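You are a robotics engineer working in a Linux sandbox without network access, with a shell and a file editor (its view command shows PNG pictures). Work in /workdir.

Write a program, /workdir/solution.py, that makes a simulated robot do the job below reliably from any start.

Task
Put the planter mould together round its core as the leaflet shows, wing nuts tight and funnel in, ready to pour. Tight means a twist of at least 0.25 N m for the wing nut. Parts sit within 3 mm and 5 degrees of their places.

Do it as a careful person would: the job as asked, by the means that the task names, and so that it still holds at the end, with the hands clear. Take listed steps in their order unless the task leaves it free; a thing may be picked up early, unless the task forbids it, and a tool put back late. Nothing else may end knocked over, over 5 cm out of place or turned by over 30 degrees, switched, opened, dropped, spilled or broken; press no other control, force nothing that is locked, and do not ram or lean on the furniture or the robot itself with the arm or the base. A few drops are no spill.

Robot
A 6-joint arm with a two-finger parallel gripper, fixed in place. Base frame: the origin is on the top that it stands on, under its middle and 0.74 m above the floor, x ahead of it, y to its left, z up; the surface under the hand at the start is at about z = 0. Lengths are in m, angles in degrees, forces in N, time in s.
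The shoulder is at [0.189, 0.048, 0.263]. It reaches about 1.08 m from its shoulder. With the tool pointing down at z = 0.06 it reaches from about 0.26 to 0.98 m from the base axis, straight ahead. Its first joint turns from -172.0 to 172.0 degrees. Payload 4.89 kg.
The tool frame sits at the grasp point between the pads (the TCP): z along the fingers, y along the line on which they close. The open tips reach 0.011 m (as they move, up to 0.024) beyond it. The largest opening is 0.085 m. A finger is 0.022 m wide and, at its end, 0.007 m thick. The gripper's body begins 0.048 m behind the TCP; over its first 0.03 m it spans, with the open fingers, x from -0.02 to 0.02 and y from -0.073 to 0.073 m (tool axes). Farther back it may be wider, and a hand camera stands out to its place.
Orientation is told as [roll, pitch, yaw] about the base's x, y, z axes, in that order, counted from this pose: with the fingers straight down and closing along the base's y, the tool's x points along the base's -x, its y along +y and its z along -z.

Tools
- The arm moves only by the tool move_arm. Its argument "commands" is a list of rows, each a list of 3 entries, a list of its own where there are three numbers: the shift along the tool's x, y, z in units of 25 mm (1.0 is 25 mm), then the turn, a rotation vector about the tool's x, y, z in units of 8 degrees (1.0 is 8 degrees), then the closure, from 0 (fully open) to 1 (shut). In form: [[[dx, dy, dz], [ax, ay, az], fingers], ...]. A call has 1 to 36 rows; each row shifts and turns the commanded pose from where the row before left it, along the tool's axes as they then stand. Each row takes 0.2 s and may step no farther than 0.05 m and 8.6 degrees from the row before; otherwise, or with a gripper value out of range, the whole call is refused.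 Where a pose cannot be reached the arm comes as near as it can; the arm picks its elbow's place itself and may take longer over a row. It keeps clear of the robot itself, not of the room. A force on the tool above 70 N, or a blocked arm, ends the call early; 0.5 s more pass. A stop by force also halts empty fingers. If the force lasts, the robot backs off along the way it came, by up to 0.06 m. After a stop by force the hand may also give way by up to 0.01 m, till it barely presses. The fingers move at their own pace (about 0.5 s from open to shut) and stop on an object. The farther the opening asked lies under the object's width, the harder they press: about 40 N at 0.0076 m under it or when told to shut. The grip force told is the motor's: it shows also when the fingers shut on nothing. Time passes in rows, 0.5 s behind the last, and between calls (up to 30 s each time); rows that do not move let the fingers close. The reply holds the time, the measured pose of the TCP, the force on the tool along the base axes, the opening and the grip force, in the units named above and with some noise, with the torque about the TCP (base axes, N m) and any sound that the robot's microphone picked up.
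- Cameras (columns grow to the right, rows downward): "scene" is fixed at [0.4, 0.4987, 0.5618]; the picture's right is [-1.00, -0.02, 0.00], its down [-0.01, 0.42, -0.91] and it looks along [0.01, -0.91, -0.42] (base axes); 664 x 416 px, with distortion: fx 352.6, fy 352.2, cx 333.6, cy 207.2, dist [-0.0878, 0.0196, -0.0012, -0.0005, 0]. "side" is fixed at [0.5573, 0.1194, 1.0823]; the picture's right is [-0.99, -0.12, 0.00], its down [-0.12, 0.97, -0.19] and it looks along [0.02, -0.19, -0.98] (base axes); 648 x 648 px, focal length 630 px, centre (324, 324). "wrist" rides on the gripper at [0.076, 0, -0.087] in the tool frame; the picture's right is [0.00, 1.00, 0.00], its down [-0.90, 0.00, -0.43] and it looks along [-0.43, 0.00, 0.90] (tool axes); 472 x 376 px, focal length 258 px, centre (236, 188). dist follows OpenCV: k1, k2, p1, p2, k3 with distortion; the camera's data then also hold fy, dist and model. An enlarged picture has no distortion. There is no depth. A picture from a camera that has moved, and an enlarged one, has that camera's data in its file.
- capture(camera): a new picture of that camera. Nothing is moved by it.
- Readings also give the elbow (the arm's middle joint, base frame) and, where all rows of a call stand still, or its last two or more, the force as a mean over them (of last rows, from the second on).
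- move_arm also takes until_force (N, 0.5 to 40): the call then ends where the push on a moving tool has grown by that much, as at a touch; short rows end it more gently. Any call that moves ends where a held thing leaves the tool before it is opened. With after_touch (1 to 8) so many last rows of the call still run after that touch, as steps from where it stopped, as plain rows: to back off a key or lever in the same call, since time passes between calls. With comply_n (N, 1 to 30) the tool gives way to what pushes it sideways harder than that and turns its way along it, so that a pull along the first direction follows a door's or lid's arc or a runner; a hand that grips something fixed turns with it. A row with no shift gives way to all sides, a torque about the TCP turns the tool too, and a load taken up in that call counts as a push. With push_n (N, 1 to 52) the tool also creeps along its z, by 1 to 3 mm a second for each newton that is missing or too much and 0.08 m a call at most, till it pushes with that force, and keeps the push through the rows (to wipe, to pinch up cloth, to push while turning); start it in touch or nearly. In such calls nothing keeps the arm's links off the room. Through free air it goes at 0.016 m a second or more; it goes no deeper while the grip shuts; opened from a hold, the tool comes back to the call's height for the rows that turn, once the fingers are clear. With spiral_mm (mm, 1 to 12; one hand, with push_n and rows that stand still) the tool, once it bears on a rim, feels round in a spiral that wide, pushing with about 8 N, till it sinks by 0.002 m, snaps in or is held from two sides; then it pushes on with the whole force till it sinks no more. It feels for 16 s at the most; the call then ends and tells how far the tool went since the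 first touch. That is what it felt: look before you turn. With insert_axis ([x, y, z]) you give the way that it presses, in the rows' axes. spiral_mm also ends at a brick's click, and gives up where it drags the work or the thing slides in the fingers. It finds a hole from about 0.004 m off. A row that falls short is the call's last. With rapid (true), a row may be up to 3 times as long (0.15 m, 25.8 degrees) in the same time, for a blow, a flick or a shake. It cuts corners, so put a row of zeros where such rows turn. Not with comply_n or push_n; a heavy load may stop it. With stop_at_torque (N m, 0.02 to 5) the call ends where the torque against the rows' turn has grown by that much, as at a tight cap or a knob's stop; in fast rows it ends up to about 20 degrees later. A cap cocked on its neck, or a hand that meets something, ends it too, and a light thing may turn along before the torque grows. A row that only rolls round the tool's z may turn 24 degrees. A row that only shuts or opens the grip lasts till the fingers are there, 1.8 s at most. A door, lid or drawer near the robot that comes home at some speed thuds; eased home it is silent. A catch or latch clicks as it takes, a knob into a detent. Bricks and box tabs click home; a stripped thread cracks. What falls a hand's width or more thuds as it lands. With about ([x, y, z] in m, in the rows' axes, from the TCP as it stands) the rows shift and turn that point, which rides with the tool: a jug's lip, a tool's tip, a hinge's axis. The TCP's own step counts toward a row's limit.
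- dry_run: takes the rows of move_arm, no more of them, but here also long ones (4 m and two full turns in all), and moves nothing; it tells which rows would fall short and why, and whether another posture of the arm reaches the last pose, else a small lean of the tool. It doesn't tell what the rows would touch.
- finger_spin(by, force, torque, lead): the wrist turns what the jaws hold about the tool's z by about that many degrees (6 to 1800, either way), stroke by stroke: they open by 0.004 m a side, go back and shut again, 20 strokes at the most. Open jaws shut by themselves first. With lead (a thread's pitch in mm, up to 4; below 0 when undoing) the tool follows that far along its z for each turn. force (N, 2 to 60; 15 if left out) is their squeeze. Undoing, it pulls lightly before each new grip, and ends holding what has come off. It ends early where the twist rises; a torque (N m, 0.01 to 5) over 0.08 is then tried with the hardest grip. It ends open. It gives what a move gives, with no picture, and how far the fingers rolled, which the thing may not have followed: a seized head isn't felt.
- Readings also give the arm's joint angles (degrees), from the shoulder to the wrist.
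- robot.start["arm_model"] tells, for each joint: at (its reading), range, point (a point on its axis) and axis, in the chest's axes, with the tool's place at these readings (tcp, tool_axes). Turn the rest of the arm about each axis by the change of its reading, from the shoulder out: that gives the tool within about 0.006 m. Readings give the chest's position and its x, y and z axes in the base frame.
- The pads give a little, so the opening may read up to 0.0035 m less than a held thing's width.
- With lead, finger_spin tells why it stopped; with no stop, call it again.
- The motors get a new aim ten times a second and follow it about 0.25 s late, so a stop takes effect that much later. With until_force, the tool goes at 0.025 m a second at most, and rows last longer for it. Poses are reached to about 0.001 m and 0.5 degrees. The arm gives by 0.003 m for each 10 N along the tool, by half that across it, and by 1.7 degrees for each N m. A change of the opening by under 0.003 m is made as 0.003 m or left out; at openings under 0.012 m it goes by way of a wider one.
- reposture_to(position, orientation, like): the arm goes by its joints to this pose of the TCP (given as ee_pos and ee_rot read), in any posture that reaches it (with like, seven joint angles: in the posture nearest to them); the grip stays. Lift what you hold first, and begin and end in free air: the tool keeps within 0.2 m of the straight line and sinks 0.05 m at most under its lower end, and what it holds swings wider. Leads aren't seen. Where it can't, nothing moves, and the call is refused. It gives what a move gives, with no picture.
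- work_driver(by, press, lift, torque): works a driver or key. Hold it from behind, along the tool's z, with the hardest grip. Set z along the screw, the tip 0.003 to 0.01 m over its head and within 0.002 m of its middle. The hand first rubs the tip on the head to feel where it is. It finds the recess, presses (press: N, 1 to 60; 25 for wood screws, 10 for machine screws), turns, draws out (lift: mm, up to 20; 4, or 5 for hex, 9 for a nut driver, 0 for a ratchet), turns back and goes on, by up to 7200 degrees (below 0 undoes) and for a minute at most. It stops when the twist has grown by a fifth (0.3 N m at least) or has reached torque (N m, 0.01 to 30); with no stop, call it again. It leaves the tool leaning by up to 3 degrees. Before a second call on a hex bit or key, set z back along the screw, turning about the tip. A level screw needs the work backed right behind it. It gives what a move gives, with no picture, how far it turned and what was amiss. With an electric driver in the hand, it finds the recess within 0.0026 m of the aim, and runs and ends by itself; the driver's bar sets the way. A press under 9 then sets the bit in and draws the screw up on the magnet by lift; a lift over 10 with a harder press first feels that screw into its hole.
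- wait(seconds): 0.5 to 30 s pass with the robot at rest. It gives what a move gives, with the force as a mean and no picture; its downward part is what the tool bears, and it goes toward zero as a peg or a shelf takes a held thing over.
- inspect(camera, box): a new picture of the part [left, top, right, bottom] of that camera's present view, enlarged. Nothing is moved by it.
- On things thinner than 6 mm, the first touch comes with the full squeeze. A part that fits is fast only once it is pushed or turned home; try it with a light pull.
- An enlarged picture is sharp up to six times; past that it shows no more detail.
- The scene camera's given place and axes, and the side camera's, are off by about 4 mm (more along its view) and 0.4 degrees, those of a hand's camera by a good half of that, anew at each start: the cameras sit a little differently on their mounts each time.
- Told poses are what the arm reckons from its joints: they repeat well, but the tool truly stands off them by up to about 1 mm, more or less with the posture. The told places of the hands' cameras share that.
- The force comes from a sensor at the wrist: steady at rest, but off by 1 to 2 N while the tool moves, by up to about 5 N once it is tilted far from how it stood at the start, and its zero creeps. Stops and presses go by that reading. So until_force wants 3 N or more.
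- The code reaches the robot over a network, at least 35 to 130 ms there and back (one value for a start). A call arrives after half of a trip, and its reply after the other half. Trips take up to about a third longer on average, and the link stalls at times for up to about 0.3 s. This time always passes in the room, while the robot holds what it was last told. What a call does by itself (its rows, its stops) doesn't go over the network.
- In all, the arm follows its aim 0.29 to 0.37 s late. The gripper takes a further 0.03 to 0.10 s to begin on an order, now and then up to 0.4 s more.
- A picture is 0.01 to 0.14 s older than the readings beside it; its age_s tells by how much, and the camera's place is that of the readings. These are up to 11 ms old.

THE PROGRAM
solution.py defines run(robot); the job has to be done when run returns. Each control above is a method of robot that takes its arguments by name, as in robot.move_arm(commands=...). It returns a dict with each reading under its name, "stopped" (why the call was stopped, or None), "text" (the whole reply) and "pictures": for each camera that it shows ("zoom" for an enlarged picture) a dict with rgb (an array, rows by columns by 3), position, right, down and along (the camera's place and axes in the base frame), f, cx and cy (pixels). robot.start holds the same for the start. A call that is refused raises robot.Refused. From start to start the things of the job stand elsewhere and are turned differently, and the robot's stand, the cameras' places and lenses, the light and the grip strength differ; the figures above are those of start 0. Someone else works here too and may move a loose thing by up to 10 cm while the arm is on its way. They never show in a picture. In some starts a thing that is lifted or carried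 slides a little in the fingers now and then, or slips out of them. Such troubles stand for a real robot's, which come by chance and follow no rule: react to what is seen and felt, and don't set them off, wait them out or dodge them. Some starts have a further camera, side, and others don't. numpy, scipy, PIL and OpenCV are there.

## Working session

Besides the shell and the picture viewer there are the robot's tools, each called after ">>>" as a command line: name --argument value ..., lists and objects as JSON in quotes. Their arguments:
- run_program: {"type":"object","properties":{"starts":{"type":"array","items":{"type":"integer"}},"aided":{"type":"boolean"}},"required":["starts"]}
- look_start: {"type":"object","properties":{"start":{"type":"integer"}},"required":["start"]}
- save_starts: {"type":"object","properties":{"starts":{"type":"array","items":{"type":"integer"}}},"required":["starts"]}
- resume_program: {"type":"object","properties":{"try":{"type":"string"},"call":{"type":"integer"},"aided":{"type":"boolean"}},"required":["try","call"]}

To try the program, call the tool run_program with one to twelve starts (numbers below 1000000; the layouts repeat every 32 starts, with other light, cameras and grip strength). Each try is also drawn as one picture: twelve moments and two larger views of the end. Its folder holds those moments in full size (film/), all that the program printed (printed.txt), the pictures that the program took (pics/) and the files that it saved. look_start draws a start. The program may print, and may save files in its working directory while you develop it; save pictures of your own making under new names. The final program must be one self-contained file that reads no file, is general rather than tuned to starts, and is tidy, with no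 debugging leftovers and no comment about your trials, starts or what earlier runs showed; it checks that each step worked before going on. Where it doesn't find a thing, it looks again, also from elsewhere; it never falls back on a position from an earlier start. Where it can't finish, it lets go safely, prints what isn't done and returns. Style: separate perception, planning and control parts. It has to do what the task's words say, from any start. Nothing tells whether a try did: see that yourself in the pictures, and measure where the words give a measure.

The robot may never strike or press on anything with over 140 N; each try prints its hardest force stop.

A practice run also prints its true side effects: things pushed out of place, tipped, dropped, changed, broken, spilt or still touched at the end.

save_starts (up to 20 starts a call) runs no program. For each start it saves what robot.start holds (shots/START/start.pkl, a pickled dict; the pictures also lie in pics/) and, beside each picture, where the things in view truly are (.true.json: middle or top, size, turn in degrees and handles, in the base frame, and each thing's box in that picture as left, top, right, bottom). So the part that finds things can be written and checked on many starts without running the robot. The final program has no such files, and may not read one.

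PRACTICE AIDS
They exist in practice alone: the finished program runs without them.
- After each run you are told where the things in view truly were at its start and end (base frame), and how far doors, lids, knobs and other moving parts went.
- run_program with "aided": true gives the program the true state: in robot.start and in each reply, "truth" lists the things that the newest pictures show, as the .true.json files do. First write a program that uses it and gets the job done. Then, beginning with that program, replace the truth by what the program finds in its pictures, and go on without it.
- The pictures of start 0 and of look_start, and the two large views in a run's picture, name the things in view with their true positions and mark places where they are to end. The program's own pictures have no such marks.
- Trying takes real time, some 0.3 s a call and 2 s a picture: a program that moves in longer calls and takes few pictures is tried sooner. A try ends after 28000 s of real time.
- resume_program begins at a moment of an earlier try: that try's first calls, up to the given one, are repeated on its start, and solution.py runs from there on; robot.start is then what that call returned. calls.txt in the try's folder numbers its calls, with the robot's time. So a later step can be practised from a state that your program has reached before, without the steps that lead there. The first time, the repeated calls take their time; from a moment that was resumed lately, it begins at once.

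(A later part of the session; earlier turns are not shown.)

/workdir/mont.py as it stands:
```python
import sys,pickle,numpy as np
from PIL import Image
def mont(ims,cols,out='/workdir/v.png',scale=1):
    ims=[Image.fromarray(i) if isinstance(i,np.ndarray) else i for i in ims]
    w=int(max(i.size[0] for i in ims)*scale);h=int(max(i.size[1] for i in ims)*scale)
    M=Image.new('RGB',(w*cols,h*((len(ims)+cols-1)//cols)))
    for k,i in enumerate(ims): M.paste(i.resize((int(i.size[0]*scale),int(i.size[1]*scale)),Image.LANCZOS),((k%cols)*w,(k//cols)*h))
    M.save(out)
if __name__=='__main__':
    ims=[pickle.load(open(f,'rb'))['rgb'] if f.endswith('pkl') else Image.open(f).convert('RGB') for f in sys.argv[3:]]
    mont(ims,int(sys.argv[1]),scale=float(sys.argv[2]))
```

```bash
cd /workdir && sed -n 250,277p runs/038_start1143/log.txt | cut -c1-200; echo; sed -n 262,292p runs/038_start1147/log.txt | grep -E "until|lowered" | cut -c1-200; echo; grep -h -B1 "lowered 8" runs/038_start11{25,26,27,50,34}/log.txt | grep -A1 "w4[123]" | grep -v "^--" | cut -c1-170 | tail -30
```

```text
 267   437   60    mv 7 {'until_force': 4} z19.4 off [-0.7  0.4  0.2 -0.1  0.3 -0. ] F [ 0.  -0.2  0.9] Tz 0.03 w56.8 q6 73 STOP stopped in row 7: the force on the tool changed by as much a
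 268   438   60    mv 1  z21.3 off [-0.8  0.3 -0.3 -0.2  0.2 -0. ] F [ 0.3 -0.5 -0.4] Tz 0.00 w56.8 q6 73 
 269   440   60    mv 1  z22.0 off [-0.5  0.6  0.4 -0.1  0.3 -0. ] F [ 0.4 -0.5  0.1] Tz 0.01 w43.2 q6 73 
 270   441   60    mv 1  z22.0 off [-0.5  0.6  0.4 -0.1  0.3 -0. ] F [ 0.2 -0.8  0.1] Tz 0.01 w43.2 q6 73 
 274   450   61   fit o098 held wing 0.79/0.81  [-0.6 -0.1  0.5 -0.1 -0.3 -2.1]
 275   450   61   fit o099 locate_mould plat 0.76/0.77  [-0.3 -1.   0.1  0.   0.  -0.2]
 276   452   61    mv 1  z154.7 off [ 0.2  1.  -0.5  0.2  0.1 -0.1] F [-0.6 -0.8  1.1] Tz -0.04 w43.2 q6 -17 
 277   453   61    mv 1  z154.5 off [-0.1  0.7  0.1  0.4  0.1  0.1] F [-0.5 -0.8  1.3] Tz -0.02 w43.2 q6 -17 
 278   454   61    mv 1  z153.1 off [-0.3  0.4 -0.7 -0.1  0.2 -0.2] F [-0.2 -1.1  1.6] Tz 0.03 w43.2 q6 -17 
 279   456   61    mv 6 {'until_force': 8} z144.7 off [ 0.   0.8  1.5 -0.2 -0.2 -0.1] F [-1.  -1.8  7. ] Tz 0.01 w43.2 q6 -17 
 279   456   61   lowered 8 [ 0.4  0.4  3.7 -0.  -0.4  0.1]
 281   458   61    mv 1  z153.5 off [ 0.6  0.3 -0.4  0.1  0.3  0.1] F [-0.7 -0.8  1. ] Tz -0.04 w43.2 q6 -16 
 282   458   61   fit o100 held wing 0.79/0.80  [-0.1 -0.1  0.  -0.1 -0.2 -0.5]
 283   458   61   fit o101 locate_mould plat 0.83/0.80  [-0.  -0.3  0.2  0.   0.  -0. ]
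 284   460   61    mv 1  z154.6 off [-0.1  0.  -0.4  0.1  0.4 -0.3] F [-0.4 -1.3  1.1] Tz 0.04 w43.2 q6 -16 
 285   461   61    mv 1  z154.8 off [ 0.1  0.6  0.4 -0.3  0.1 -0.1] F [-0.5 -1.1  1. ] Tz 0.01 w43.2 q6 -17 
 286   462   61    mv 1  z153.3 off [ 0.1  1.1 -0.4 -0.3  0.1  0.2] F [-0.7 -1.1  1.3] Tz -0.01 w43.2 q6 -16 
 287   464   61    mv 6 {'until_force': 8} z144.9 off [-0.3  0.4  1.8 -0.1  0.  -0.1] F [-0.6 -1.4  8.1] Tz 0.02 w43.2 q6 -16 
 287   464   61   lowered 8 [-0.3 -0.8  3.7  0.2 -0.1 -0.3]
 289   466   61    mv 1  z153.9 off [-0.3  0.2 -0.1  0.   0.   0.3] F [-0.5 -1.4  1.3] Tz 0.04 w43.2 q6 -16 
 290   466   62   fit o102 held wing 0.78/0.78  [ 0.   0.  -0.  -0.1 -0.1 -0.2]
 291   466   62   fit o103 locate_mould plat 0.79/0.81  [-0.4 -0.1  0.1  0.   0.  -0. ]
 292   468   62    mv 1  z154.9 off [-0.3  0.3 -0.3  0.1 -0.   0.3] F [-1.  -1.4  1.2] Tz -0.01 w43.2 q6 -16 
 293   469   62    mv 1  z154.7 off [-0.   0.7  0.2  0.  -0.1 -0.2] F [-0.6 -1.4  1. ] Tz 0.04 w43.2 q6 -16 
 294   470   62    mv 1  z153.9 off [-0.8  0.4 -0.1 -0.3  0.3 -0.1] F [ 0.  -0.9  1.3] Tz 0.03 w43.2 q6 -16 
 295   472   62    mv 6 {'until_force': 8} z144.9 off [-0.7  0.1  1.9 -0.1 -0.1 -0.1] F [-0.8 -2.3  8.4] Tz 0.01 w43.2 q6 -16 
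 295   472   62   lowered 8 [ 0.1 -0.3  3.6  0.1 -0.3 -0. ]
 296   473   62 ## Trying again: the wing nut does not go into its place.

 281   432   66    mv 8 {'until_force': 8} z43.8 off [ 0.   0.3 -0.3  0.1 -0.   0.1] F [0.3 0.8 0.3] Tz -0.01 w56.8 q6 -161 
 282   434   66    mv 5 {'until_force': 8} z24.5 off [ 0.2  0.   0.1  0.2 -0.2  0.2] F [0.3 1.1 1. ] Tz 0.00 w56.8 q6 -161 
 283   436   66    mv 7 {'until_force': 4} z19.7 off [ 0.1  0.5 -0.1  0.2 -0.1  0.2] F [0.  0.1 1.1] Tz -0.01 w56.8 q6 -161 STOP stopped in row 6: the force on the tool changed by as much a
 296   458   67    mv 6 {'until_force': 8} z145.0 off [-0.2  0.9 -0.2 -0.1 -0.1  0. ] F [ 4.8  1.  -1.7] Tz 0.74 w43.2 q6 2 STOP stopped in row 6: the force on the tool changed by as much a
 296   458   67   lowered 8 [ 0.3 -0.4  3.7  0.2 -0.1  0. ]
 304   466   68    mv 6 {'until_force': 8} z144.8 off [-0.1  0.4  0.1  0.1 -0.1  0.3] F [ 5.1  0.8 -1.4] Tz 0.74 w43.2 q6 2 STOP stopped in row 6: the force on the tool changed by as much a
 304   466   68   lowered 8 [ 0.3 -0.1  3.4  0.3 -0.3  0.6]
 311   473   68    mv 6 {'until_force': 8} z145.1 off [ 0.   1.1  2.3 -0.2 -0.  -0. ] F [5.5 1.3 4.1] Tz 0.70 w43.2 q6 3 
 311   473   68   lowered 8 [ 0.1  0.6  3.6 -0.2 -0.   0. ]

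 304   471   70    mv 6 {'until_force': 8} z144.5 off [ 1.7  1.   1.1 -0.2 -0.4 -0. ] F [ 3.2 -3.   4.3] Tz 0.37 w42.0 q6 -8 
 304   471   70   lowered 8 [ 0.9  0.5  3.   0.1 -0.3 -0.1]
 457   740   81    mv 6 {'until_force': 8} z158.7 off [ 0.2 -0.3 -0.1 -0.2  0.1 -0.1] F [ 0.3  0.3 -0.2] Tz -0.02 w42.0 q6 128 
 457   740   81   lowered 8 [0.5 0.2 2.  0.1 0.1 0.1]
 453   727  125    mv 6 {'until_force': 8} z145.7 off [ 1.3  0.7  0.  -0.1 -0.2 -0.1] F [ 2.1  3.2 -5.2] Tz -0.33 w42.1 q6 -7 STOP stopped in row 6: the force on the tool
 453   727  125   lowered 8 [ 0.6  0.5  4.  -0.4 -0.   0.1]
 460   733  126    mv 6 {'until_force': 8} z147.1 off [ 0.8  0.1  1.1  0.2 -0.  -0.1] F [ 2.7  3.2 -0.5] Tz -0.26 w42.1 q6 -7 
 460   733  126   lowered 8 [ 0.3  0.1  2.4  0.4 -0.1 -0. ]
 602   980  143    mv 6 {'until_force': 8} z143.2 off [-0.1 -0.4 -0.1  0.2 -0.   0. ] F [1.4 5.  0.1] Tz 0.63 w41.7 q6 -8 
 602   980  143   lowered 8 [ 0.1  0.9  1.2  0.  -0.  -0.2]
 283   448   68    mv 6 {'until_force': 8} z142.9 off [ 0.1  1.   1.3  0.1 -0.4 -0.2] F [ 4.  -1.3  7.6] Tz 0.07 w43.3 q6 12 
 283   448   68   lowered 8 [ 0.2  0.6  3.1  0.1 -0.3 -0.4]
 291   456   69    mv 6 {'until_force': 8} z143.5 off [-0.1  1.   1.8 -0.1 -0.4 -0.2] F [ 0.9 -0.8  8.3] Tz 0.16 w43.3 q6 12 
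 291   456   69   lowered 8 [ 0.4 -0.6  3.8 -0.  -0.6 -0.2]
 299   463   69    mv 6 {'until_force': 8} z142.0 off [ 0.1  1.6  0.5  0.1 -0.1  0. ] F [1.9 0.2 6.5] Tz 0.12 w43.3 q6 13 
 299   463   69   lowered 8 [ 0.7  0.5  2.3  0.3  0.2 -0.2]
 421   700   98    mv 6 {'until_force': 8} z143.1 off [-0.2 -0.3  0.5 -0.   0.3  0.4] F [1.  1.3 4.3] Tz 0.02 w41.6 q6 -22 
 421   700   98   lowered 8 [0.6 0.3 2.5 0.  0.  0.3]
 293   483   66    mv 6 {'until_force': 8} z144.3 off [ 0.8 -0.   0.  -0.2  0.3 -0.1] F [ 1.2 -5.1  1.2] Tz -0.33 w42.0 q6 -7 
 293   483   66   lowered 8 [-0.1  0.1  2.1 -0.1  0.1 -0.1]
 425   732   75    mv 6 {'until_force': 8} z146.2 off [ 0.5  1.1 -0.2  0.5 -0.   0.1] F [-0.2 -4.  -1.1] Tz 0.41 w43.2 q6 14 STOP stopped in row 6: the force on the tool 
 425   732   75   lowered 8 [-0.2 -0.2  3.9  0.1 -0.2  0.2]
 433   740   76    mv 6 {'until_force': 8} z146.8 off [ 0.8  1.   0.2  0.1 -0.1 -0. ] F [-0.2 -3.6 -0.6] Tz 0.35 w43.2 q6 15 STOP stopped in row 6: the force on the tool 
 433   740   76   lowered 8 [-0.4  0.2  4.2 -0.1 -0.   0.1]
 440   747   76    mv 6 {'until_force': 8} z144.9 off [ 0.2  0.6  1.1  0.3  0.  -0.2] F [ 0.9 -2.4  1.4] Tz 0.35 w42.8 q6 15 
 440   747   76   lowered 8 [ 0.5  1.   2.4  0.2 -0.   0.3]
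 280   394   65    mv 6 {'until_force': 8} z148.3 off [ 0.1  0.1 -1.4 -0.4 -0.   0.2] F [4.9 2.3 0.6] Tz 0.46 w42.0 q6 4 
 280   394   65   lowered 8 [ 0.   0.5  1.4 -0.   0.   0. ]
 399   598   70    mv 6 {'until_force': 8} z141.2 off [ 0.5 -0.   0.2 -0.2 -0.  -0.4] F [ 4.  -0.1 -2. ] Tz 0.15 w42.0 q6 163 STOP stopped in row 6: the force on the tool
 399   598   70   lowered 8 [ 0.7 -0.2  2.8  0.  -0.4 -0.1]
```

```bash
cd /workdir && python3 mont.py 3 0.9 runs/038_start1143/o102_held.jpg runs/038_start1147/o113_held.jpg runs/038_start1125/o115_held.jpg
```

```text
(no output)
```

View /workdir/v.png

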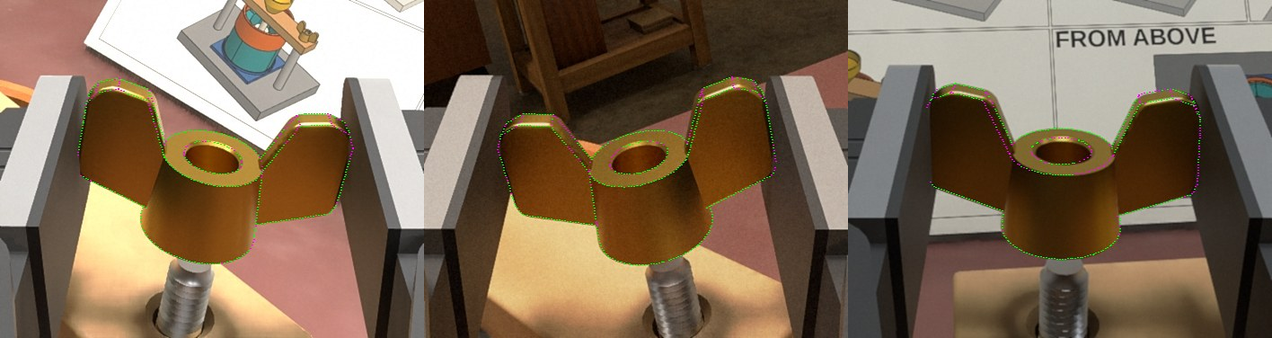

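```bash
cd /workdir && ls && wc -l src/* && cat src/h_job.py
```

```text
P.pkl
P2.pkl
P3.pkl
build.py
cand0.pkl
cand1.pkl
ctx.sh
dev
e.py
ed.py
ev.sh
geo
lg.sh
log.txt
m_scene0.png
m_scene1.png
m_side0.png
m_side1.png
mont.py
o1.txt
o1_old.txt
o2.txt
pics
plan_all.sh
runs
shots
slips.py
snap
solution.py
src
st.sh
start0
t.py
t2.py
t_1036.py
t_1114.py
t_1118.py
t_1118b.py
t_1118c.py
t_1118d.py
t_264.py
t_cand.py
t_dry.py
t_first.py
t_hue.py
t_inv.py
t_inv2.py
t_leaf.py
t_list.py
t_nutpick.py
t_nutstat.py
t_out.py
t_plan.py
t_rests.py
t_route.py
t_s2.py
t_shove.py
t_stray.py
t_tr.py
t_why2.py
truthlib.py
v.png
v1.png
v2.png
verdict.py
whyplan.py
whyroute.py
   192 src/a_geometry.py
   170 src/b_parts.py
   320 src/c1_pictures.py
   192 src/c2_recognition.py
   242 src/c3_world.py
    91 src/d_kinematics.py
   180 src/e1_space.py
   192 src/e2_grasps.py
   123 src/e3_seats.py
   129 src/f_arm.py
   194 src/g1_scout.py
   280 src/g2_hand.py
   168 src/h_job.py
  2473 total


# ======================================================================================
# The job
# ======================================================================================

class Job:
    """Works through the leaflet's steps; after a mishap it frees the hand, looks again and tries anew."""

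    ATTEMPTS = 30

    def __init__(self, robot):
        self.scout, self.seats = Scout(robot), leaflet_steps()
        self.arm, self.world, self.hand = self.scout.arm, self.scout.world, Hand(self.scout)
        self.driver, self.doubted = NutDriver(self.scout), []
        self.start_afresh()

    def start_afresh(self):
        """Forgets the grasps, parts, spots and views that have been tried for the last seat."""
        self.shunned, self.misfits, self.awkward, self.used_spots, self.scout.used_views = [], [], [], [], []

    @property
    def open_seats(self):
        return [seat for seat in self.seats if seat not in self.world.seated]

    def run(self):
        try:
            self.persist(self.prepare, 6)
            self.start_afresh()
            for seat in self.seats:
                self.persist(lambda: self.advance(seat), self.ATTEMPTS)
                self.start_afresh()
        except Missing as reason:
            print(f"Stopped: {reason}. Not in place: {', '.join(seat.kind.name for seat in self.open_seats)}.")
        else:
            print("The mould is assembled, the wing nuts are tight and the funnel is in.")
        self.stand_clear()

    def persist(self, action, attempts):
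        for _ in range(attempts):
            try:
                self.free_hand()
                if action():
                    return
            except Mishap as mishap:
                print(f"Trying again: {mishap}.")
        raise Missing("too many attempts failed")

    def prepare(self):
        self.scout.survey()
        return True

    def advance(self, last):
        """Brings a part a step nearer to the first open seat; whether all seats up to the given one are filled."""
        world = self.world
        self.scout.find_plate()
        if world.lost:
            self.clear_up()
        while self.doubted and not world.on_trial:
            world.on_trial = (self.doubted[0], world.seated.pop(self.doubted.pop(0)))
            self.confirm()
        if not world.on_trial:
            self.fetch(self.open_seats[0])
        if world.on_trial and world.on_trial[0].kind is NUT:
            self.driver.screw_down(world.on_trial[0])
        elif world.on_trial:
            self.confirm()
        return not set(self.open_seats) & set(self.seats[:self.seats.index(last) + 1])

    def clear_up(self):
        """Finds the lost part. One lost at the mould may have knocked what stands free there out of its place."""
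        world = self.world
        if np.linalg.norm((world.lost.centre - world.plate.centre)[:2]) < 0.15 and world.lost.kind in (SIDE, COLLAR):
            self.doubted = [seat for seat in world.seated if seat.kind is SIDE]
        self.scout.find_lost()

    def fetch(self, seat):
        """Puts a part into the seat, or down where it can be taken better."""
        world, hand = self.world, self.hand
        part = self.scout.find(seat.kind, self.rank)
        if part.kind is NUT and self.on_a_stud(part):
            return
        space = self.scout.space(but=part)
        spots = free_spots(world.floor, space, part, self.used_spots[-2:])
        unfit = [pinch for pinch in self.misfits if self.misfits.count(pinch) > 1]
        plan = Planner(space, part, seat.goals(world.plate), spots, self.shunned, unfit).first_transfer()
        if plan is None:
            return self.make_way(part, space, spots)
        grasp, stop = plan
        self.shunned.append(part.pose @ grasp.tool)
        hand.pick(part, grasp)
        if stop.grasps is not None:
            hand.set_down(stop.pose)
            self.shunned, self.used_spots = [], self.used_spots + [stop.pose[:2, 3]]
            return
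        place = inverse(world.plate.pose) @ stop.pose
        try:
            hand.insert(seat, place)
        except Mishap:
            if not hand.gripping and np.linalg.norm((hand.part.pose - stop.pose)[:2, 3]) < 0.03:
                world.on_trial = (seat, place)
            self.misfits += [grasp.pinch] * hand.gripping
            raise
        hand.let_go(grasp.pinch)
        world.on_trial = (seat, place)

    def on_a_stud(self, nut):
        """Whether a nut has come to sit on a free stud; if so it is put on trial there."""
        world = self.world
        place = inverse(world.plate.pose) @ nut.pose
        for seat in self.open_seats:
            if seat.kind is NUT and gap(place, seat.pose)[0] < 6 * MM and angle_between(place[:3, 2], UP) < 8:
                world.loose.remove(nut)
                world.on_trial = (seat, place)
        return world.on_trial is not None

    def make_way(self, part, space, spots):
        """A part that cannot be taken is next planned for with fewer scruples, and after that pushed elsewhere."""
        world = self.world
        self.awkward.append(part.centre)
        if not part.stray or self.misfits:
            part.stray, self.misfits = True, []
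            return
        fixed = [world.bystanders] + [thing.points for thing in world.things() if thing not in world.loose]
        stroke = shove_of(space, part, world.floor, fixed, spots, len(self.awkward))
        if stroke is None:
            raise Mishap(f"there is no way to take the {part.kind.name}")
        self.hand.shove(part, *stroke)

    def rank(self, part):
        troubles = sum(np.linalg.norm(part.centre - place) < 0.03 for place in self.awkward)
        in_the_way = np.linalg.norm((part.centre - self.world.plate.centre)[:2]) < 0.1
        return troubles - 2.5 * in_the_way + np.linalg.norm(part.centre - self.arm.pose[:3, 3])

    def confirm(self):
        """Counts the part on trial as seated if it shows in its place, else as lost."""
        world, scout = self.world, self.scout
        for view in range(3):
            if view:
                scout.go_to_see(world.newest.centre, 0.2, used=scout.used_views)
                if not world.locate_mould(scout.eyes.wide(), world.newest):
                    raise Mishap("the mould is not where it was seen")
            scout.used_views.append(apply(self.arm.pose, scout.eyes.mount[:3, 3]))
            part, goal = world.newest, world.newest
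            spread = leeway(1.5, 1.5, 1.5, 1.5, 1.5, 2 if part.kind.period else 0)
            shows = locate([part], scout.eyes.close(part.points), spread, world.things())
            if shows and np.linalg.norm(part.centre - goal.centre) < 2.5 * MM and gap(part.pose, goal.pose)[1] < 4:
                return world.accept(world.on_trial[1])
        world.lost, world.on_trial = goal, None
        raise Mishap(f"the {part.kind.name} does not sit in its place")

    def free_hand(self):
        if self.hand.holding and self.world.on_trial:
            self.hand.let_go(self.hand.grasp.pinch)
        elif self.hand.holding:
            self.hand.put_back()

    def stand_clear(self):
        try:
            self.free_hand()
            if self.world.plate:
                self.scout.go_to_see(self.world.plate.centre, 0.45)
        except Mishap as mishap:
            print(f"Staying here: {mishap}.")


def run(robot):
    Job(robot).run()
```

```bash
cd /workdir && cat src/g2_hand.py
```

```text
# ======================================================================================
# Control: taking parts up, setting them down and seating them
# ======================================================================================

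class Hand:
    """Moves one part at a time. While it holds one, `hold` is that part's pose in the tool frame."""

    OVER_STUDS = 0.15

    def __init__(self, scout):
        self.scout, self.arm, self.eyes, self.world = scout, scout.arm, scout.eyes, scout.world
        self.holding, self.grasp, self.hold, self.origin = False, None, None, None

    @property
    def part(self):
        return Part(self.grasp.kind, self.arm.pose @ self.hold)

    @property
    def gripping(self):
        return self.holding and self.arm.width > 0.6 * self.grasp.pinch.width

    def pick(self, part, grasp):
        arm, planned, pinch = self.arm, part.pose, grasp.pinch
        arm.opening = pinch.opening
        self.scout.travel(backed_off(part.pose @ grasp.tool, Planner.APPROACH), arm.opening)
        if not locate([part], self.eyes.close(part.points), play_of(part, 2.5, 3), self.world.things(but=part)):
            raise Mishap(f"the {part.kind.name} is not where it was seen")
        if max(np.divide(gap(planned, part.pose), (0.006, 10))) > 1:
            raise Mishap(f"the {part.kind.name} lies otherwise than planned for")
        grasp = min((other for other in grasps_of(part) if other.pinch is pinch),
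                    key=lambda other: gap(other.tool, grasp.tool)[1], default=grasp)
        tool = part.pose @ grasp.tool
        if arm.go(backed_off(tool, 0.045), backed_off(tool, 0.02), step=0.005, until_force=8) or arm.go(
                arm.steered(tool), step=0.004, until_force=8):
            self.let_go(pinch)
            raise Mishap(f"the hand met something on its way to the {part.kind.name}")
        if not self._shut_on(pinch, part.points[:, 2].min() * part.stray):
            self.let_go(pinch)
            raise Mishap(f"the fingers did not close on the {part.kind.name} as planned")
        self.holding, self.grasp, self.hold, self.origin = True, grasp, inverse(arm.pose) @ part.pose, arm.aim
        self.world.loose.remove(part)
        if self._move(shift(z=0.025) @ arm.aim, step=0.008, **({"until_force": 15} if part.stray else {})):
            raise Mishap(f"the {part.kind.name} is caught on something")

    def _shut_on(self, pinch, ground):
        """Whether the fingers stop where they should. They reach farther as they shut, so near the ground they feel for it."""
        arm, planned, openings = self.arm, self.arm.pose, [0]
        spread, shut = (apply(arm.pose, box_corners(*hand_boxes(width)))[:2, :, 2].min() for width in (arm.width, pinch.width))
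        if shut < ground + 3 * MM:
            touched = arm.go(shift(z=ground - spread - 5 * MM) @ arm.aim, step=1.5 * MM, until_force=4)
            arm.settle(shift(z=spread - shut - 0.2 * MM) @ arm.pose if touched else planned)
            openings.insert(0, pinch.width - 6 * MM)
        for opening in openings:
            arm.grip(opening)
            if abs(arm.width - pinch.width) > 4 * MM:
                return False
        return True

    def set_down(self, goal):
        """Sets the held part on the table, the same way up as in the goal as far as there is room for that."""
        self._carry(shift(z=0.03) @ goal)
        self._look_at_held()
        part, space = self.part, self.scout.space()
        levelled = swung(part.pose, part.pose[:3, :3] @ goal[2, :3], UP)
        for pose in straight(part.pose, levelled, degrees=3)[::-1] + [part.pose]:
            pose = part.kind.grounded(pose)
            if space.admits(shift(z=2.5 * MM) @ pose @ inverse(self.hold), self.grasp.pinch.opening, 2 * MM):
                break
        self._steer(shift(z=0.01) @ pose)
        self._move(self._aim_for(shift(z=-3 * MM) @ pose), step=0.002, until_force=5)
        if self.part.points[:, 2].min() > 5 * MM:
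            raise Mishap(f"the {part.kind.name} met something above the table")
        self.world.loose.append(self.part)
        self.let_go(self.grasp.pinch)

    def insert(self, seat, place):
        """Lowers the held part into its seat, at a place in the plate's frame, till it rests; keeps hold of it.

        A nut is left to drop the last bit of the way, since pressing on it may flip it out of the fingers.
        """
        low = seat.entry + Planner.HOVER
        forces, end = ((8, 8, 8), 1.5 * MM) if seat.kind is NUT else ((8, 15, 25), -2.5 * MM)
        if self.OVER_STUDS - place[2, 3] > low + 0.025:
            self._carry(shift(z=self.OVER_STUDS - place[2, 3]) @ self.world.plate.pose @ place)
            self._look_at_both()
        for force in forces:
            self._carry(shift(z=low) @ self.world.plate.pose @ place)
            self._look_at_both()
            goal = self.world.plate.pose @ place
            if not self.scout.space().admits(goal @ inverse(self.hold), self.grasp.pinch.width + 0.008, 0.5 * MM):
                raise Mishap(f"the {seat.kind.name} has slid too far in the fingers")
            self._lower(seat, goal, low, end, force)
            if self.part.pose[2, 3] - goal[2, 3] < max(end, 0) + 1.5 * MM:
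                return
            self._move(self._aim_for(shift(z=low) @ goal), step=0.008)
        raise Mishap(f"the {seat.kind.name} does not go into its place")

    def _lower(self, seat, goal, height, end, force):
        """A side piece comes down a little outside its place, clear of its neighbours, and is then drawn in."""
        outward = shift(*goal[:3, 0] * 3 * MM) if seat.kind is SIDE else np.eye(4)
        self._steer(shift(z=height) @ outward @ goal)
        way = [shift(z=7 * MM) @ outward @ goal, shift(z=6 * MM) @ goal] if seat.kind is SIDE else []
        if not way or not self._move(*map(self._aim_for, way), step=0.005, until_force=force):
            self._move(self._aim_for(shift(z=end) @ goal), step=0.002, until_force=force)

    def shove(self, part, start, end):
        """Pushes a part with the shut fingers; it then has to be found again."""
        arm = self.arm
        arm.grip(0)
        self.scout.travel(shift(z=0.05) @ start, 0)
        if not arm.go(arm.steered(start), step=0.005, until_force=6):
            arm.go(arm.steered(end), step=0.005, until_force=8)
        self.world.loose.remove(part)
        self.world.lost = Part(part.kind, shift(*0.8 * (arm.pose - start)[:2, 3]) @ part.pose)
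        arm.go(shift(z=0.05) @ arm.aim, step=0.012)

    def let_go(self, pinch):
        self.arm.grip(pinch.opening)
        self.holding = False
        self.arm.go(backed_off(self.arm.aim, Planner.APPROACH), step=0.012)

    def put_back(self):
        """Lowers what is still held where it came from, or else where the hand is, till it touches, and lets it go."""
        arm, kind = self.arm, self.grasp.kind
        if arm.width > 3 * MM:
            try:
                if np.linalg.norm((self.part.centre - self.world.plate.centre)[:2]) < 0.12:
                    arm.go(shift(z=max(0.01, self.OVER_STUDS - self.part.points[:, 2].min())) @ arm.aim)
                self._carry(shift(z=0.04) @ self.origin @ self.hold)
            except Mishap as mishap:
                print(f"Setting it down here: {mishap}.")
        if arm.width > 3 * MM:
            arm.go(shift(z=self.origin[2, 3] - arm.aim[2, 3] - 2 * MM) @ arm.aim, step=0.004, until_force=5)
        self.world.lost = self.part if self.gripping else Part(kind, kind.lying(0, *self.part.centre[:2], 0))
        if arm.width > 3 * MM:
            self.let_go(self.grasp.pinch)
        self.holding, arm.opening = False, self.grasp.pinch.opening

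    def _aim_for(self, pose):
        return self.arm.steered(pose @ inverse(self.hold))

    def _move(self, *poses, **options):
        stopped = self.arm.go(*poses, **options)
        self._check_grip(None if "until_force" in options else stopped)
        return stopped

    def _check_grip(self, stopped):
        if not self.gripping:
            raise Mishap(f"the {self.grasp.kind.name} slipped out of the fingers")
        if stopped:
            raise Mishap(f"stopped with the {self.grasp.kind.name}: {stopped}")

    def _carry(self, pose):
        self.scout.travel(pose @ inverse(self.hold), self.grasp.pinch.width, apply(self.hold, self.grasp.kind.points[::3]))

    def _steer(self, pose):
        self._check_grip(self.arm.settle(pose @ inverse(self.hold)))

    def _look_at_held(self):
        """Finds how the part sits in the fingers; whether it shows there."""
        picture = self.eyes.close(self.part.points)
        part = self.part
        pads = self.arm.pose @ shift(z=finger_reach(self.arm.width) - 0.006)
        spun = part.kind.period or self.grasp.slant > 3 or part.kind is COLLAR
        shows = locate([part], picture, leeway(2, 0.7, 2, 1.5, 4, 2 if spun else 0), self.world.things(), about=pads)
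        self.hold = inverse(picture.tool) @ part.pose
        return shows

    def _look_at_both(self):
        if not self._look_at_held():
            raise Mishap(f"the {self.grasp.kind.name} does not show between the fingers")
        if not self.world.locate_mould(self.eyes.wide(), self.part):
            raise Mishap("the mould is not where it was seen")


# ======================================================================================
# Control: screwing a wing nut down
# ======================================================================================

class NutDriver:
    """Takes a nut that sits on its stud by the hub, and runs it down in half turns."""

    THREAD, PRESS, HOVER, WIDE = 7.2 * MM, 1.5 * MM, 0.04, 0.054
    LAST_ROLL, TIGHT = 90.0, 0.5

    def __init__(self, scout):
        self.scout, self.arm, self.eyes, self.world = scout, scout.arm, scout.eyes, scout.world
        self.lean = np.eye(4)

    def screw_down(self, seat):
        self._choose_lean(seat)
        wings = heading((self.world.plate.pose @ self._look(seat))[:3, 0])
        torque = self._tighten(seat, wings)
        place = self._look(seat)
        if seat.pose[2, 3] - place[2, 3] < self.THREAD - 3 * MM:
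            raise Mishap("the wing nut is stiff before it is down")
        self.world.accept(seat.pose @ shift(z=-self.THREAD) @ turn("z", heading(place[:3, 0])))
        print(f"A wing nut is down and tight at {torque:.2f} N m.")

    def _tool(self, seat, wings):
        """The pose in which the pads take the hub, with their tips just above the clamp bar."""
        hub = (self.world.plate.pose @ seat.pose)[:3, 3] + (9 * MM - self.THREAD) * UP
        return shift(*hub) @ self.lean @ shift(z=finger_reach(0.017) - 4.5 * MM) @ turn("z", wings) @ TOOL_DOWN

    def _hover(self, seat, roll):
        outward = heading((self.world.plate.pose @ seat.pose)[:3, 3] - self.scout.kinematics.base)
        return backed_off(self._tool(seat, outward + roll), self.HOVER)

    def _choose_lean(self, seat):
        """The hand stands upright over the stud, or leans as little as the arm needs to get there."""
        space = self.scout.space()
        for angle, way in itertools.product(range(9), range(0, 360, 30)):
            self.lean = turn("z", way) @ turn("y", angle) @ turn("z", -way)
            if space.admits(self._hover(seat, 0), self.WIDE, 2 * MM):
                return
        raise Mishap("the stud is out of reach")

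    def _look(self, seat):
        """The nut's place on its stud, as it shows from above."""
        world = self.world
        self.arm.opening = self.WIDE
        for roll in (0, 70, -70):
            self.scout.travel(self._hover(seat, roll), self.WIDE)
            if not world.locate_mould(self.eyes.wide(), world.newest):
                raise Mishap("the mould is not where it was seen")
            middle = world.plate.pose @ seat.pose @ shift(z=-self.THREAD / 2)
            nuts = [Part(NUT, middle @ turn("z", yaw)) for yaw in range(0, 180, 30)]
            picture = self.eyes.close(np.vstack([nut.points for nut in nuts]))
            fit = max((Fit([nut], [picture], leeway(0.6, 0.6, 3, 2, 2, 10), world.things()) for nut in nuts),
                      key=lambda fit: fit.score)
            if fit.score > 0.5:
                world.on_trial = (seat, inverse(world.plate.pose) @ fit.poses[0])
                return world.on_trial[1]
        world.lost, world.on_trial = world.newest, None
        raise Mishap("the wing nut is not on its stud")

    def _tighten(self, seat, wings):
        """Turns the nut, whose wings have the given heading, till it is tight; returns the twist that it took."""
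        arm = self.arm
        tool = self._tool(seat, heading(arm.pose[:3, 1]) - 90)
        arm.go(arm.steered(backed_off(tool, self.HOVER)))
        if arm.go(arm.steered(tool), step=0.005, until_force=8):
            raise Mishap("the hand met something on its way to the wing nut")
        axis = arm.steered(tool)[:3, 3]
        for _ in range(30):
            arm.go(frame(arm.aim[:3, :3], axis), step=0.004)
            self._roll(wrap(arm.joints[5] + heading(arm.pose[:3, 0]) - wings + 75, 180) - 75 - arm.joints[5], 22.5)
            idle_force, idle_torque = arm.force, arm.torque[2]
            arm.grip(0)
            if not 0.013 < arm.width < 0.023:
                arm.grip(self.WIDE)
                raise Mishap("the fingers did not close on the wing nut's hub")
            arm.go(shift(z=-self.PRESS) @ arm.aim)
            stopped = self._roll(self.LAST_ROLL - arm.joints[5], 12, stop_at_torque=0.15)
            axis[:2] += np.clip(0.1 * (arm.force - idle_force)[:2], -1, 1) * MM
            tight = stopped and self._pull_tight(idle_torque)
            wings, torque = heading(arm.pose[:3, 0]), arm.torque[2] - idle_torque
            arm.grip(self.WIDE)
            if tight:
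                return torque
        raise Mishap("the wing nut does not come tight")

    def _pull_tight(self, idle_torque):
        """Turns on in small steps while the nut resists; whether its twist came to what is wanted."""
        arm, high = self.arm, 0
        for step in range(20):
            arm.follow([arm.aim @ turn("z", 3.5)] * 3)
            twist_now = arm.torque[2] - idle_torque
            high = high + 1 if twist_now > self.TIGHT - 0.05 else 0
            if high == 2 or twist_now > self.TIGHT + 0.15:
                return True
            if arm.joints[5] > 165 or (step > 2 and twist_now < 0.1):
                break
        return False

    def _roll(self, degrees, step, **options):
        angles = np.linspace(0, degrees, int(abs(degrees) / step) + 2)[1:]
        return self.arm.follow([self.arm.aim @ turn("z", angle) for angle in angles], **options)
```

```bash
cd /workdir && cat src/e2_grasps.py
```

```text
# ======================================================================================
# Planning: grasps, and the transfers that bring a part to its place
# ======================================================================================

class Pinch:
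    """Where the pads may take a part (mm): the middle, the line of closing, the width there, how far the
    tips go past the middle, the play when open, the most slant against the part's axis, a cost, and how far
    below the middle the part has a ledge."""

    def __init__(self, middle, across, width, depth, play, slant=180, cost=0, ledge=np.inf):
        self.middle, self.across = np.array(middle, float) * MM, np.array(across, float)
        self.width, self.depth, self.opening = width * MM, depth * MM, min((width + play) * MM, FULL_OPENING)
        self.slant, self.cost, self.ledge = slant, cost, ledge * MM


def directions(count, first=0.0, full=180.0):
    return [turn("z", first + k * full / count)[:3, 0] for k in range(count)]


PINCHES = {
    FOOT: [Pinch((0, 0, 18), way, 50.3, 6, 14, ledge=7) for way in directions(4, 22.5)]
    + [Pinch(62 * way + 4 * UP, UP, 9, 5.5, 18, cost=60) for way in directions(4, 45, full=360)],
    CORE: [Pinch((0, 0, 51), way, 12, 8, 20) for way in directions(12)]
    + [Pinch((0, 0, 26), way, 35, 9, 20, cost=25) for way in directions(12)] + [Pinch((0, 0, 30), UP, 60, 4, 14, cost=60)],
    SIDE: [Pinch((-0.5, 0, 60.5), (1, 0, 0), 19, 5, 12, slant=2),
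           Pinch((-0.5, 0, 57), (1, 0, 0), 20, 8, 20, slant=40, cost=25, ledge=9),
           Pinch((-0.5, 0, 38), (0, 1, 0), 64.8, 8, 18, cost=30),
           Pinch((-0.5, 0, 16), (0, 1, 0), 64.8, 8, 18, cost=60),
           Pinch((-0.5, 0, 22), (0, 1, 0), 64.8, 4.5, 18, cost=90),
           Pinch((0, 0, 33), (0, 0, 1), 66, 7, 14, cost=60)]
    + [Pinch((-2.7, 15 * side, 57), (0.924, 0.383 * side, 0), 16.6, 8, 22, slant=55, cost=25, ledge=9) for side in (1, -1)],
    COLLAR: [Pinch(44.6 * way + 28 * UP, way, 6.9, 6.5, 16, slant=55) for way in directions(24, full=360)],
    BAR: [Pinch((x, 0, 8), (0, 1, 0), 33.7, 5.5, 20, cost=abs(x) / 2) for x in (0, 25, -25, 50, -50)]
    + [Pinch((x, y, 7), UP, 13.9, 5, 14, cost=60) for x in (-25, 25) for y in (-10, 10)],
    NUT: [Pinch((0, 0, 14.5), turn("y", angle)[:3, 0], 42, 8, 14, cost=4 * abs(angle)) for angle in (0, -12, 12)]
    + [Pinch((0, 0, 7), (0, 1, 0), 17.8, 4.5, 14, slant=30, cost=40)],
    FUNNEL: [Pinch((0, 0, 41), way, 52, 8, 18) for way in directions(12)]
    + [Pinch((0, 0, 5), way, 14.6, 4, 16, cost=40) for way in directions(6)],
}


class Grasp:
    """A pinch, the tool's pose in the part's frame, and a cost."""

    def __init__(self, kind, pinch, tool, cost):
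        self.kind, self.pinch, self.tool, self.cost = kind, pinch, tool, cost
        self.slant = np.degrees(np.arccos(np.clip(-tool[2, 2], -1, 1)))

    @property
    def load(self):
        return apply(inverse(self.tool), self.kind.points[::3])

    @cached_property
    def fits(self):
        """Whether the hand, open and shut, keeps clear of the part that it takes."""
        points = apply(inverse(self.tool), self.kind.points)
        wide, shut = (distances_to_hand(points, w) for w in (self.pinch.opening, self.pinch.width))
        return wide.min() > 2.5 * MM and shut[2:].min() > 4 * MM


def grasps_of(part):
    """The ways to take a part as it lies: from above or tilted about the line of closing, which is level or, for
    a stray part, may slope with it. Close to the ground or a ledge, a tilted hand takes it with its pads' lower corners.
    The wings of a lying nut offer those little hold, so there a tilt costs more.
    """
    kind, pose, local, ground, grasps = part.kind, part.pose, inverse(part.pose), max(0, part.points[:, 2].min()), []
    for pinch, sloping in itertools.product(PINCHES[kind], range(1 + part.stray)):
        across, middle = pose[:3, :3] @ pinch.across, apply(pose, pinch.middle)
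        slope = 90 - angle_between(across, UP)
        if not (3 < abs(slope) < 72 if sloping else abs(slope) < 18.6):
            continue
        above = frame(pos=middle) @ turn("z", heading(across) - 90) @ turn("x", slope * sloping) @ TOOL_DOWN
        height = min(middle[2] - ground, pinch.ledge if pose[2, 2] > 0.8 else np.inf) - 1.6 * MM
        for tilt in range(-60, 61, 2 if kind is NUT else 5):
            c, s = np.cos(np.radians(tilt)), abs(np.sin(np.radians(tilt))) + 1e-9
            depth = min(pinch.depth, max((height - PAD_HALF * s) / c, 0.9 * height / (s + c)))
            inside = min(PAD_HALF, (height - depth * c + 1e-9) / s)
            tool = above @ turn("y", tilt) @ shift(np.sign(tilt) * (PAD_HALF - inside), 0, depth - finger_reach(pinch.width))
            cost = pinch.cost + 1.5 * abs(tilt) * (kind is NUT and abs(pose[2, 2]) < 0.5)
            if min(depth, inside) > 3.3 * MM:
                grasps += [Grasp(kind, pinch, local @ tool @ turn("z", roll), cost) for roll in (0, 180)]
    return [grasp for grasp in grasps if grasp.slant <= grasp.pinch.slant]


def backed_off(tool, distance):
    return tool @ shift(z=-distance)


class Stop:
    """A pose for a part to be taken from or put in: how far above it the part is clear of everything,
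    how far the tool may be tilted there, the ways to take the part from there, and where it settles once let go."""

    def __init__(self, pose, entry=0.0, tilt=65, cost=0.0, grasps=None, settled=None):
        self.pose, self.entry, self.tilt, self.cost, self.grasps = pose, entry, tilt, cost, grasps
        self.settled = settled or self


class Planner:
    """Finds a grasp that suits both where a part lies and where it is to go, by way of the table if need be."""

    APPROACH, HOVER, EFFORT = 0.055, 0.008, 6000
    STEADY_RESTS = {CORE: [0, 1], SIDE: [0, 1, 2, 3], NUT: [0, 1], FUNNEL: [1, 3]}
    LEANS = {FOOT: [turn(axis, angle) for axis in "xy" for angle in (-35, 35)], BAR: [turn("x", -50), turn("x", 50)]}

    def __init__(self, space, part, goals, spots, shunned=(), unfit=()):
        """Shunned are tool poses that have failed to take the part; unfit are pinches that have failed to seat it."""
        self.space, self.goals, self.shunned, self.unfit = space, goals, list(shunned), unfit
        self.start = Stop(part.pose, entry=0.017, tilt=76 if part.stray else 65, grasps=grasps_of(part))
        self.stages, self.ratings, self.onward, self.effort = [], {}, {}, 0
        for rest in self.STEADY_RESTS.get(part.kind, [0]):
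            grasps = grasps_of(Part(part.kind, part.kind.rests[rest]))
            self.stages += [Stop(part.kind.lying(rest, x, y, yaw), cost=8 * rank + 10 * rest, grasps=grasps)
                            for rank, (x, y) in enumerate(spots) for yaw in range(0, 360, 30)]
        self.stages += [Stop(part.kind.grounded(flat.pose @ lean), cost=flat.cost + 60, grasps=[], settled=flat)
                        for lean in self.LEANS.get(part.kind, []) * part.stray for flat in self.stages]

    def first_transfer(self):
        """(grasp, stop) for the first of as few transfers as may be; None if there is no way."""
        for count in (1, 2, 3):
            for _ in range(4):
                found = self._transfer(self.start, count, choices=10)
                if found is None:
                    break
                grasp, stop = found
                lifted, hovering = (shift(z=s.entry + self.HOVER) @ s.pose @ grasp.tool for s in (self.start, stop))
                if Router(self.space, grasp.pinch.width, grasp.load).route(lifted, hovering):
                    return found
                self.shunned.append(self.start.pose @ grasp.tool)
        return None

    def _leads_on(self, stage, count):
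        if (stage, count) not in self.onward:
            self.onward[stage, count] = count == 0 or self._transfer(stage, count, choices=1) is not None
        return self.onward[stage, count]

    def _transfer(self, start, count, choices):
        """The best of the first few pairs of grasp and stop from which the goal is reached in count transfers."""
        grasps, stops = start.grasps, self.goals if count == 1 else self.stages
        if not grasps or not stops:
            return None
        tools = np.array([grasp.tool for grasp in grasps])
        picks, places = start.pose @ tools, np.array([stop.pose for stop in stops])[:, None] @ tools
        costs = self._awkwardness(picks, start.tilt) + self._awkwardness(places, np.array([[stop.tilt] for stop in stops]))
        costs += [grasp.cost for grasp in grasps] + np.array([[stop.cost] for stop in stops])
        costs += np.random.default_rng(0).random(costs.shape)
        for tool in self.shunned:
            costs += [60 * (gap(pick, tool)[1] < 20) for pick in picks]
        found = [(np.inf, None)]
        for j, i in zip(*np.unravel_index(np.argsort(costs, axis=None), costs.shape)):
            if costs[j, i] >= min(cost for cost, _ in found) or len(found) > choices:
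                break
            if self.onward.get((stops[j].settled, count - 1), True) and self.ratings.get((grasps[i], stops[j]), True):
                taking = self._rating(grasps[i], start)
                putting = taking and self._rating(grasps[i], stops[j])
                if putting and self._leads_on(stops[j].settled, count - 1):
                    swing = 0.04 * abs(taking[1][5] - putting[1][5])
                    found.append((costs[j, i] + taking[0] + putting[0] + swing, (grasps[i], stops[j])))
        return min(found, key=lambda entry: entry[0])[1]

    @staticmethod
    def _awkwardness(tools, most_tilt):
        """The cost of tool poses for being tilted, the more so with the camera on the lower side."""
        share = np.degrees(np.arccos(np.clip(-tools[..., 2, 2], -1, 1))) / most_tilt
        return np.where(share > 1, np.inf, 65 * share * (1 + share) + 40 * np.maximum(-tools[..., 2, 0], 0) ** 2)

    def _rating(self, grasp, stop):
        if (grasp, stop) not in self.ratings:
            self.ratings[grasp, stop] = self._rate(grasp, stop)
        return self.ratings[grasp, stop]

    def _rate(self, grasp, stop):
        """A penalty for being cramped or stretched, and the joint angles; None if the hand cannot get there."""
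        tool, opening = stop.pose @ grasp.tool, grasp.pinch.opening
        heights = apply(tool, box_corners(*hand_boxes(opening)))[..., 2]
        if heights[:2].min() < 1.0 * MM or heights[2:].min() < 4 * MM or (stop.grasps is None and grasp.pinch in self.unfit):
            return None
        poses = [tool, shift(z=stop.entry + self.HOVER) @ tool, backed_off(tool, 0.02), backed_off(tool, self.APPROACH)]
        solutions = list(itertools.takewhile(lambda joints: joints is not None,
                                             (self.space.kinematics.solve(pose, margin=6.0) for pose in poses)))
        if len(solutions) < len(poses) or self.effort > self.EFFORT:
            return None
        self.effort += 1
        least = 1.0
        for joints, width in [(solutions[0], grasp.pinch.width)] + [(joints, opening) for joints in solutions]:
            fingers, rest = self.space.room(joints, width)
            if fingers < 0.9 * MM or rest < 4 * MM:
                return None
            least = min(least, rest)
        stretch = max(0.0, 30 - min(joints[2] for joints in solutions))
        return (1500 * max(0.0, 0.02 - least) + stretch, solutions[0]) if grasp.fits else None
```

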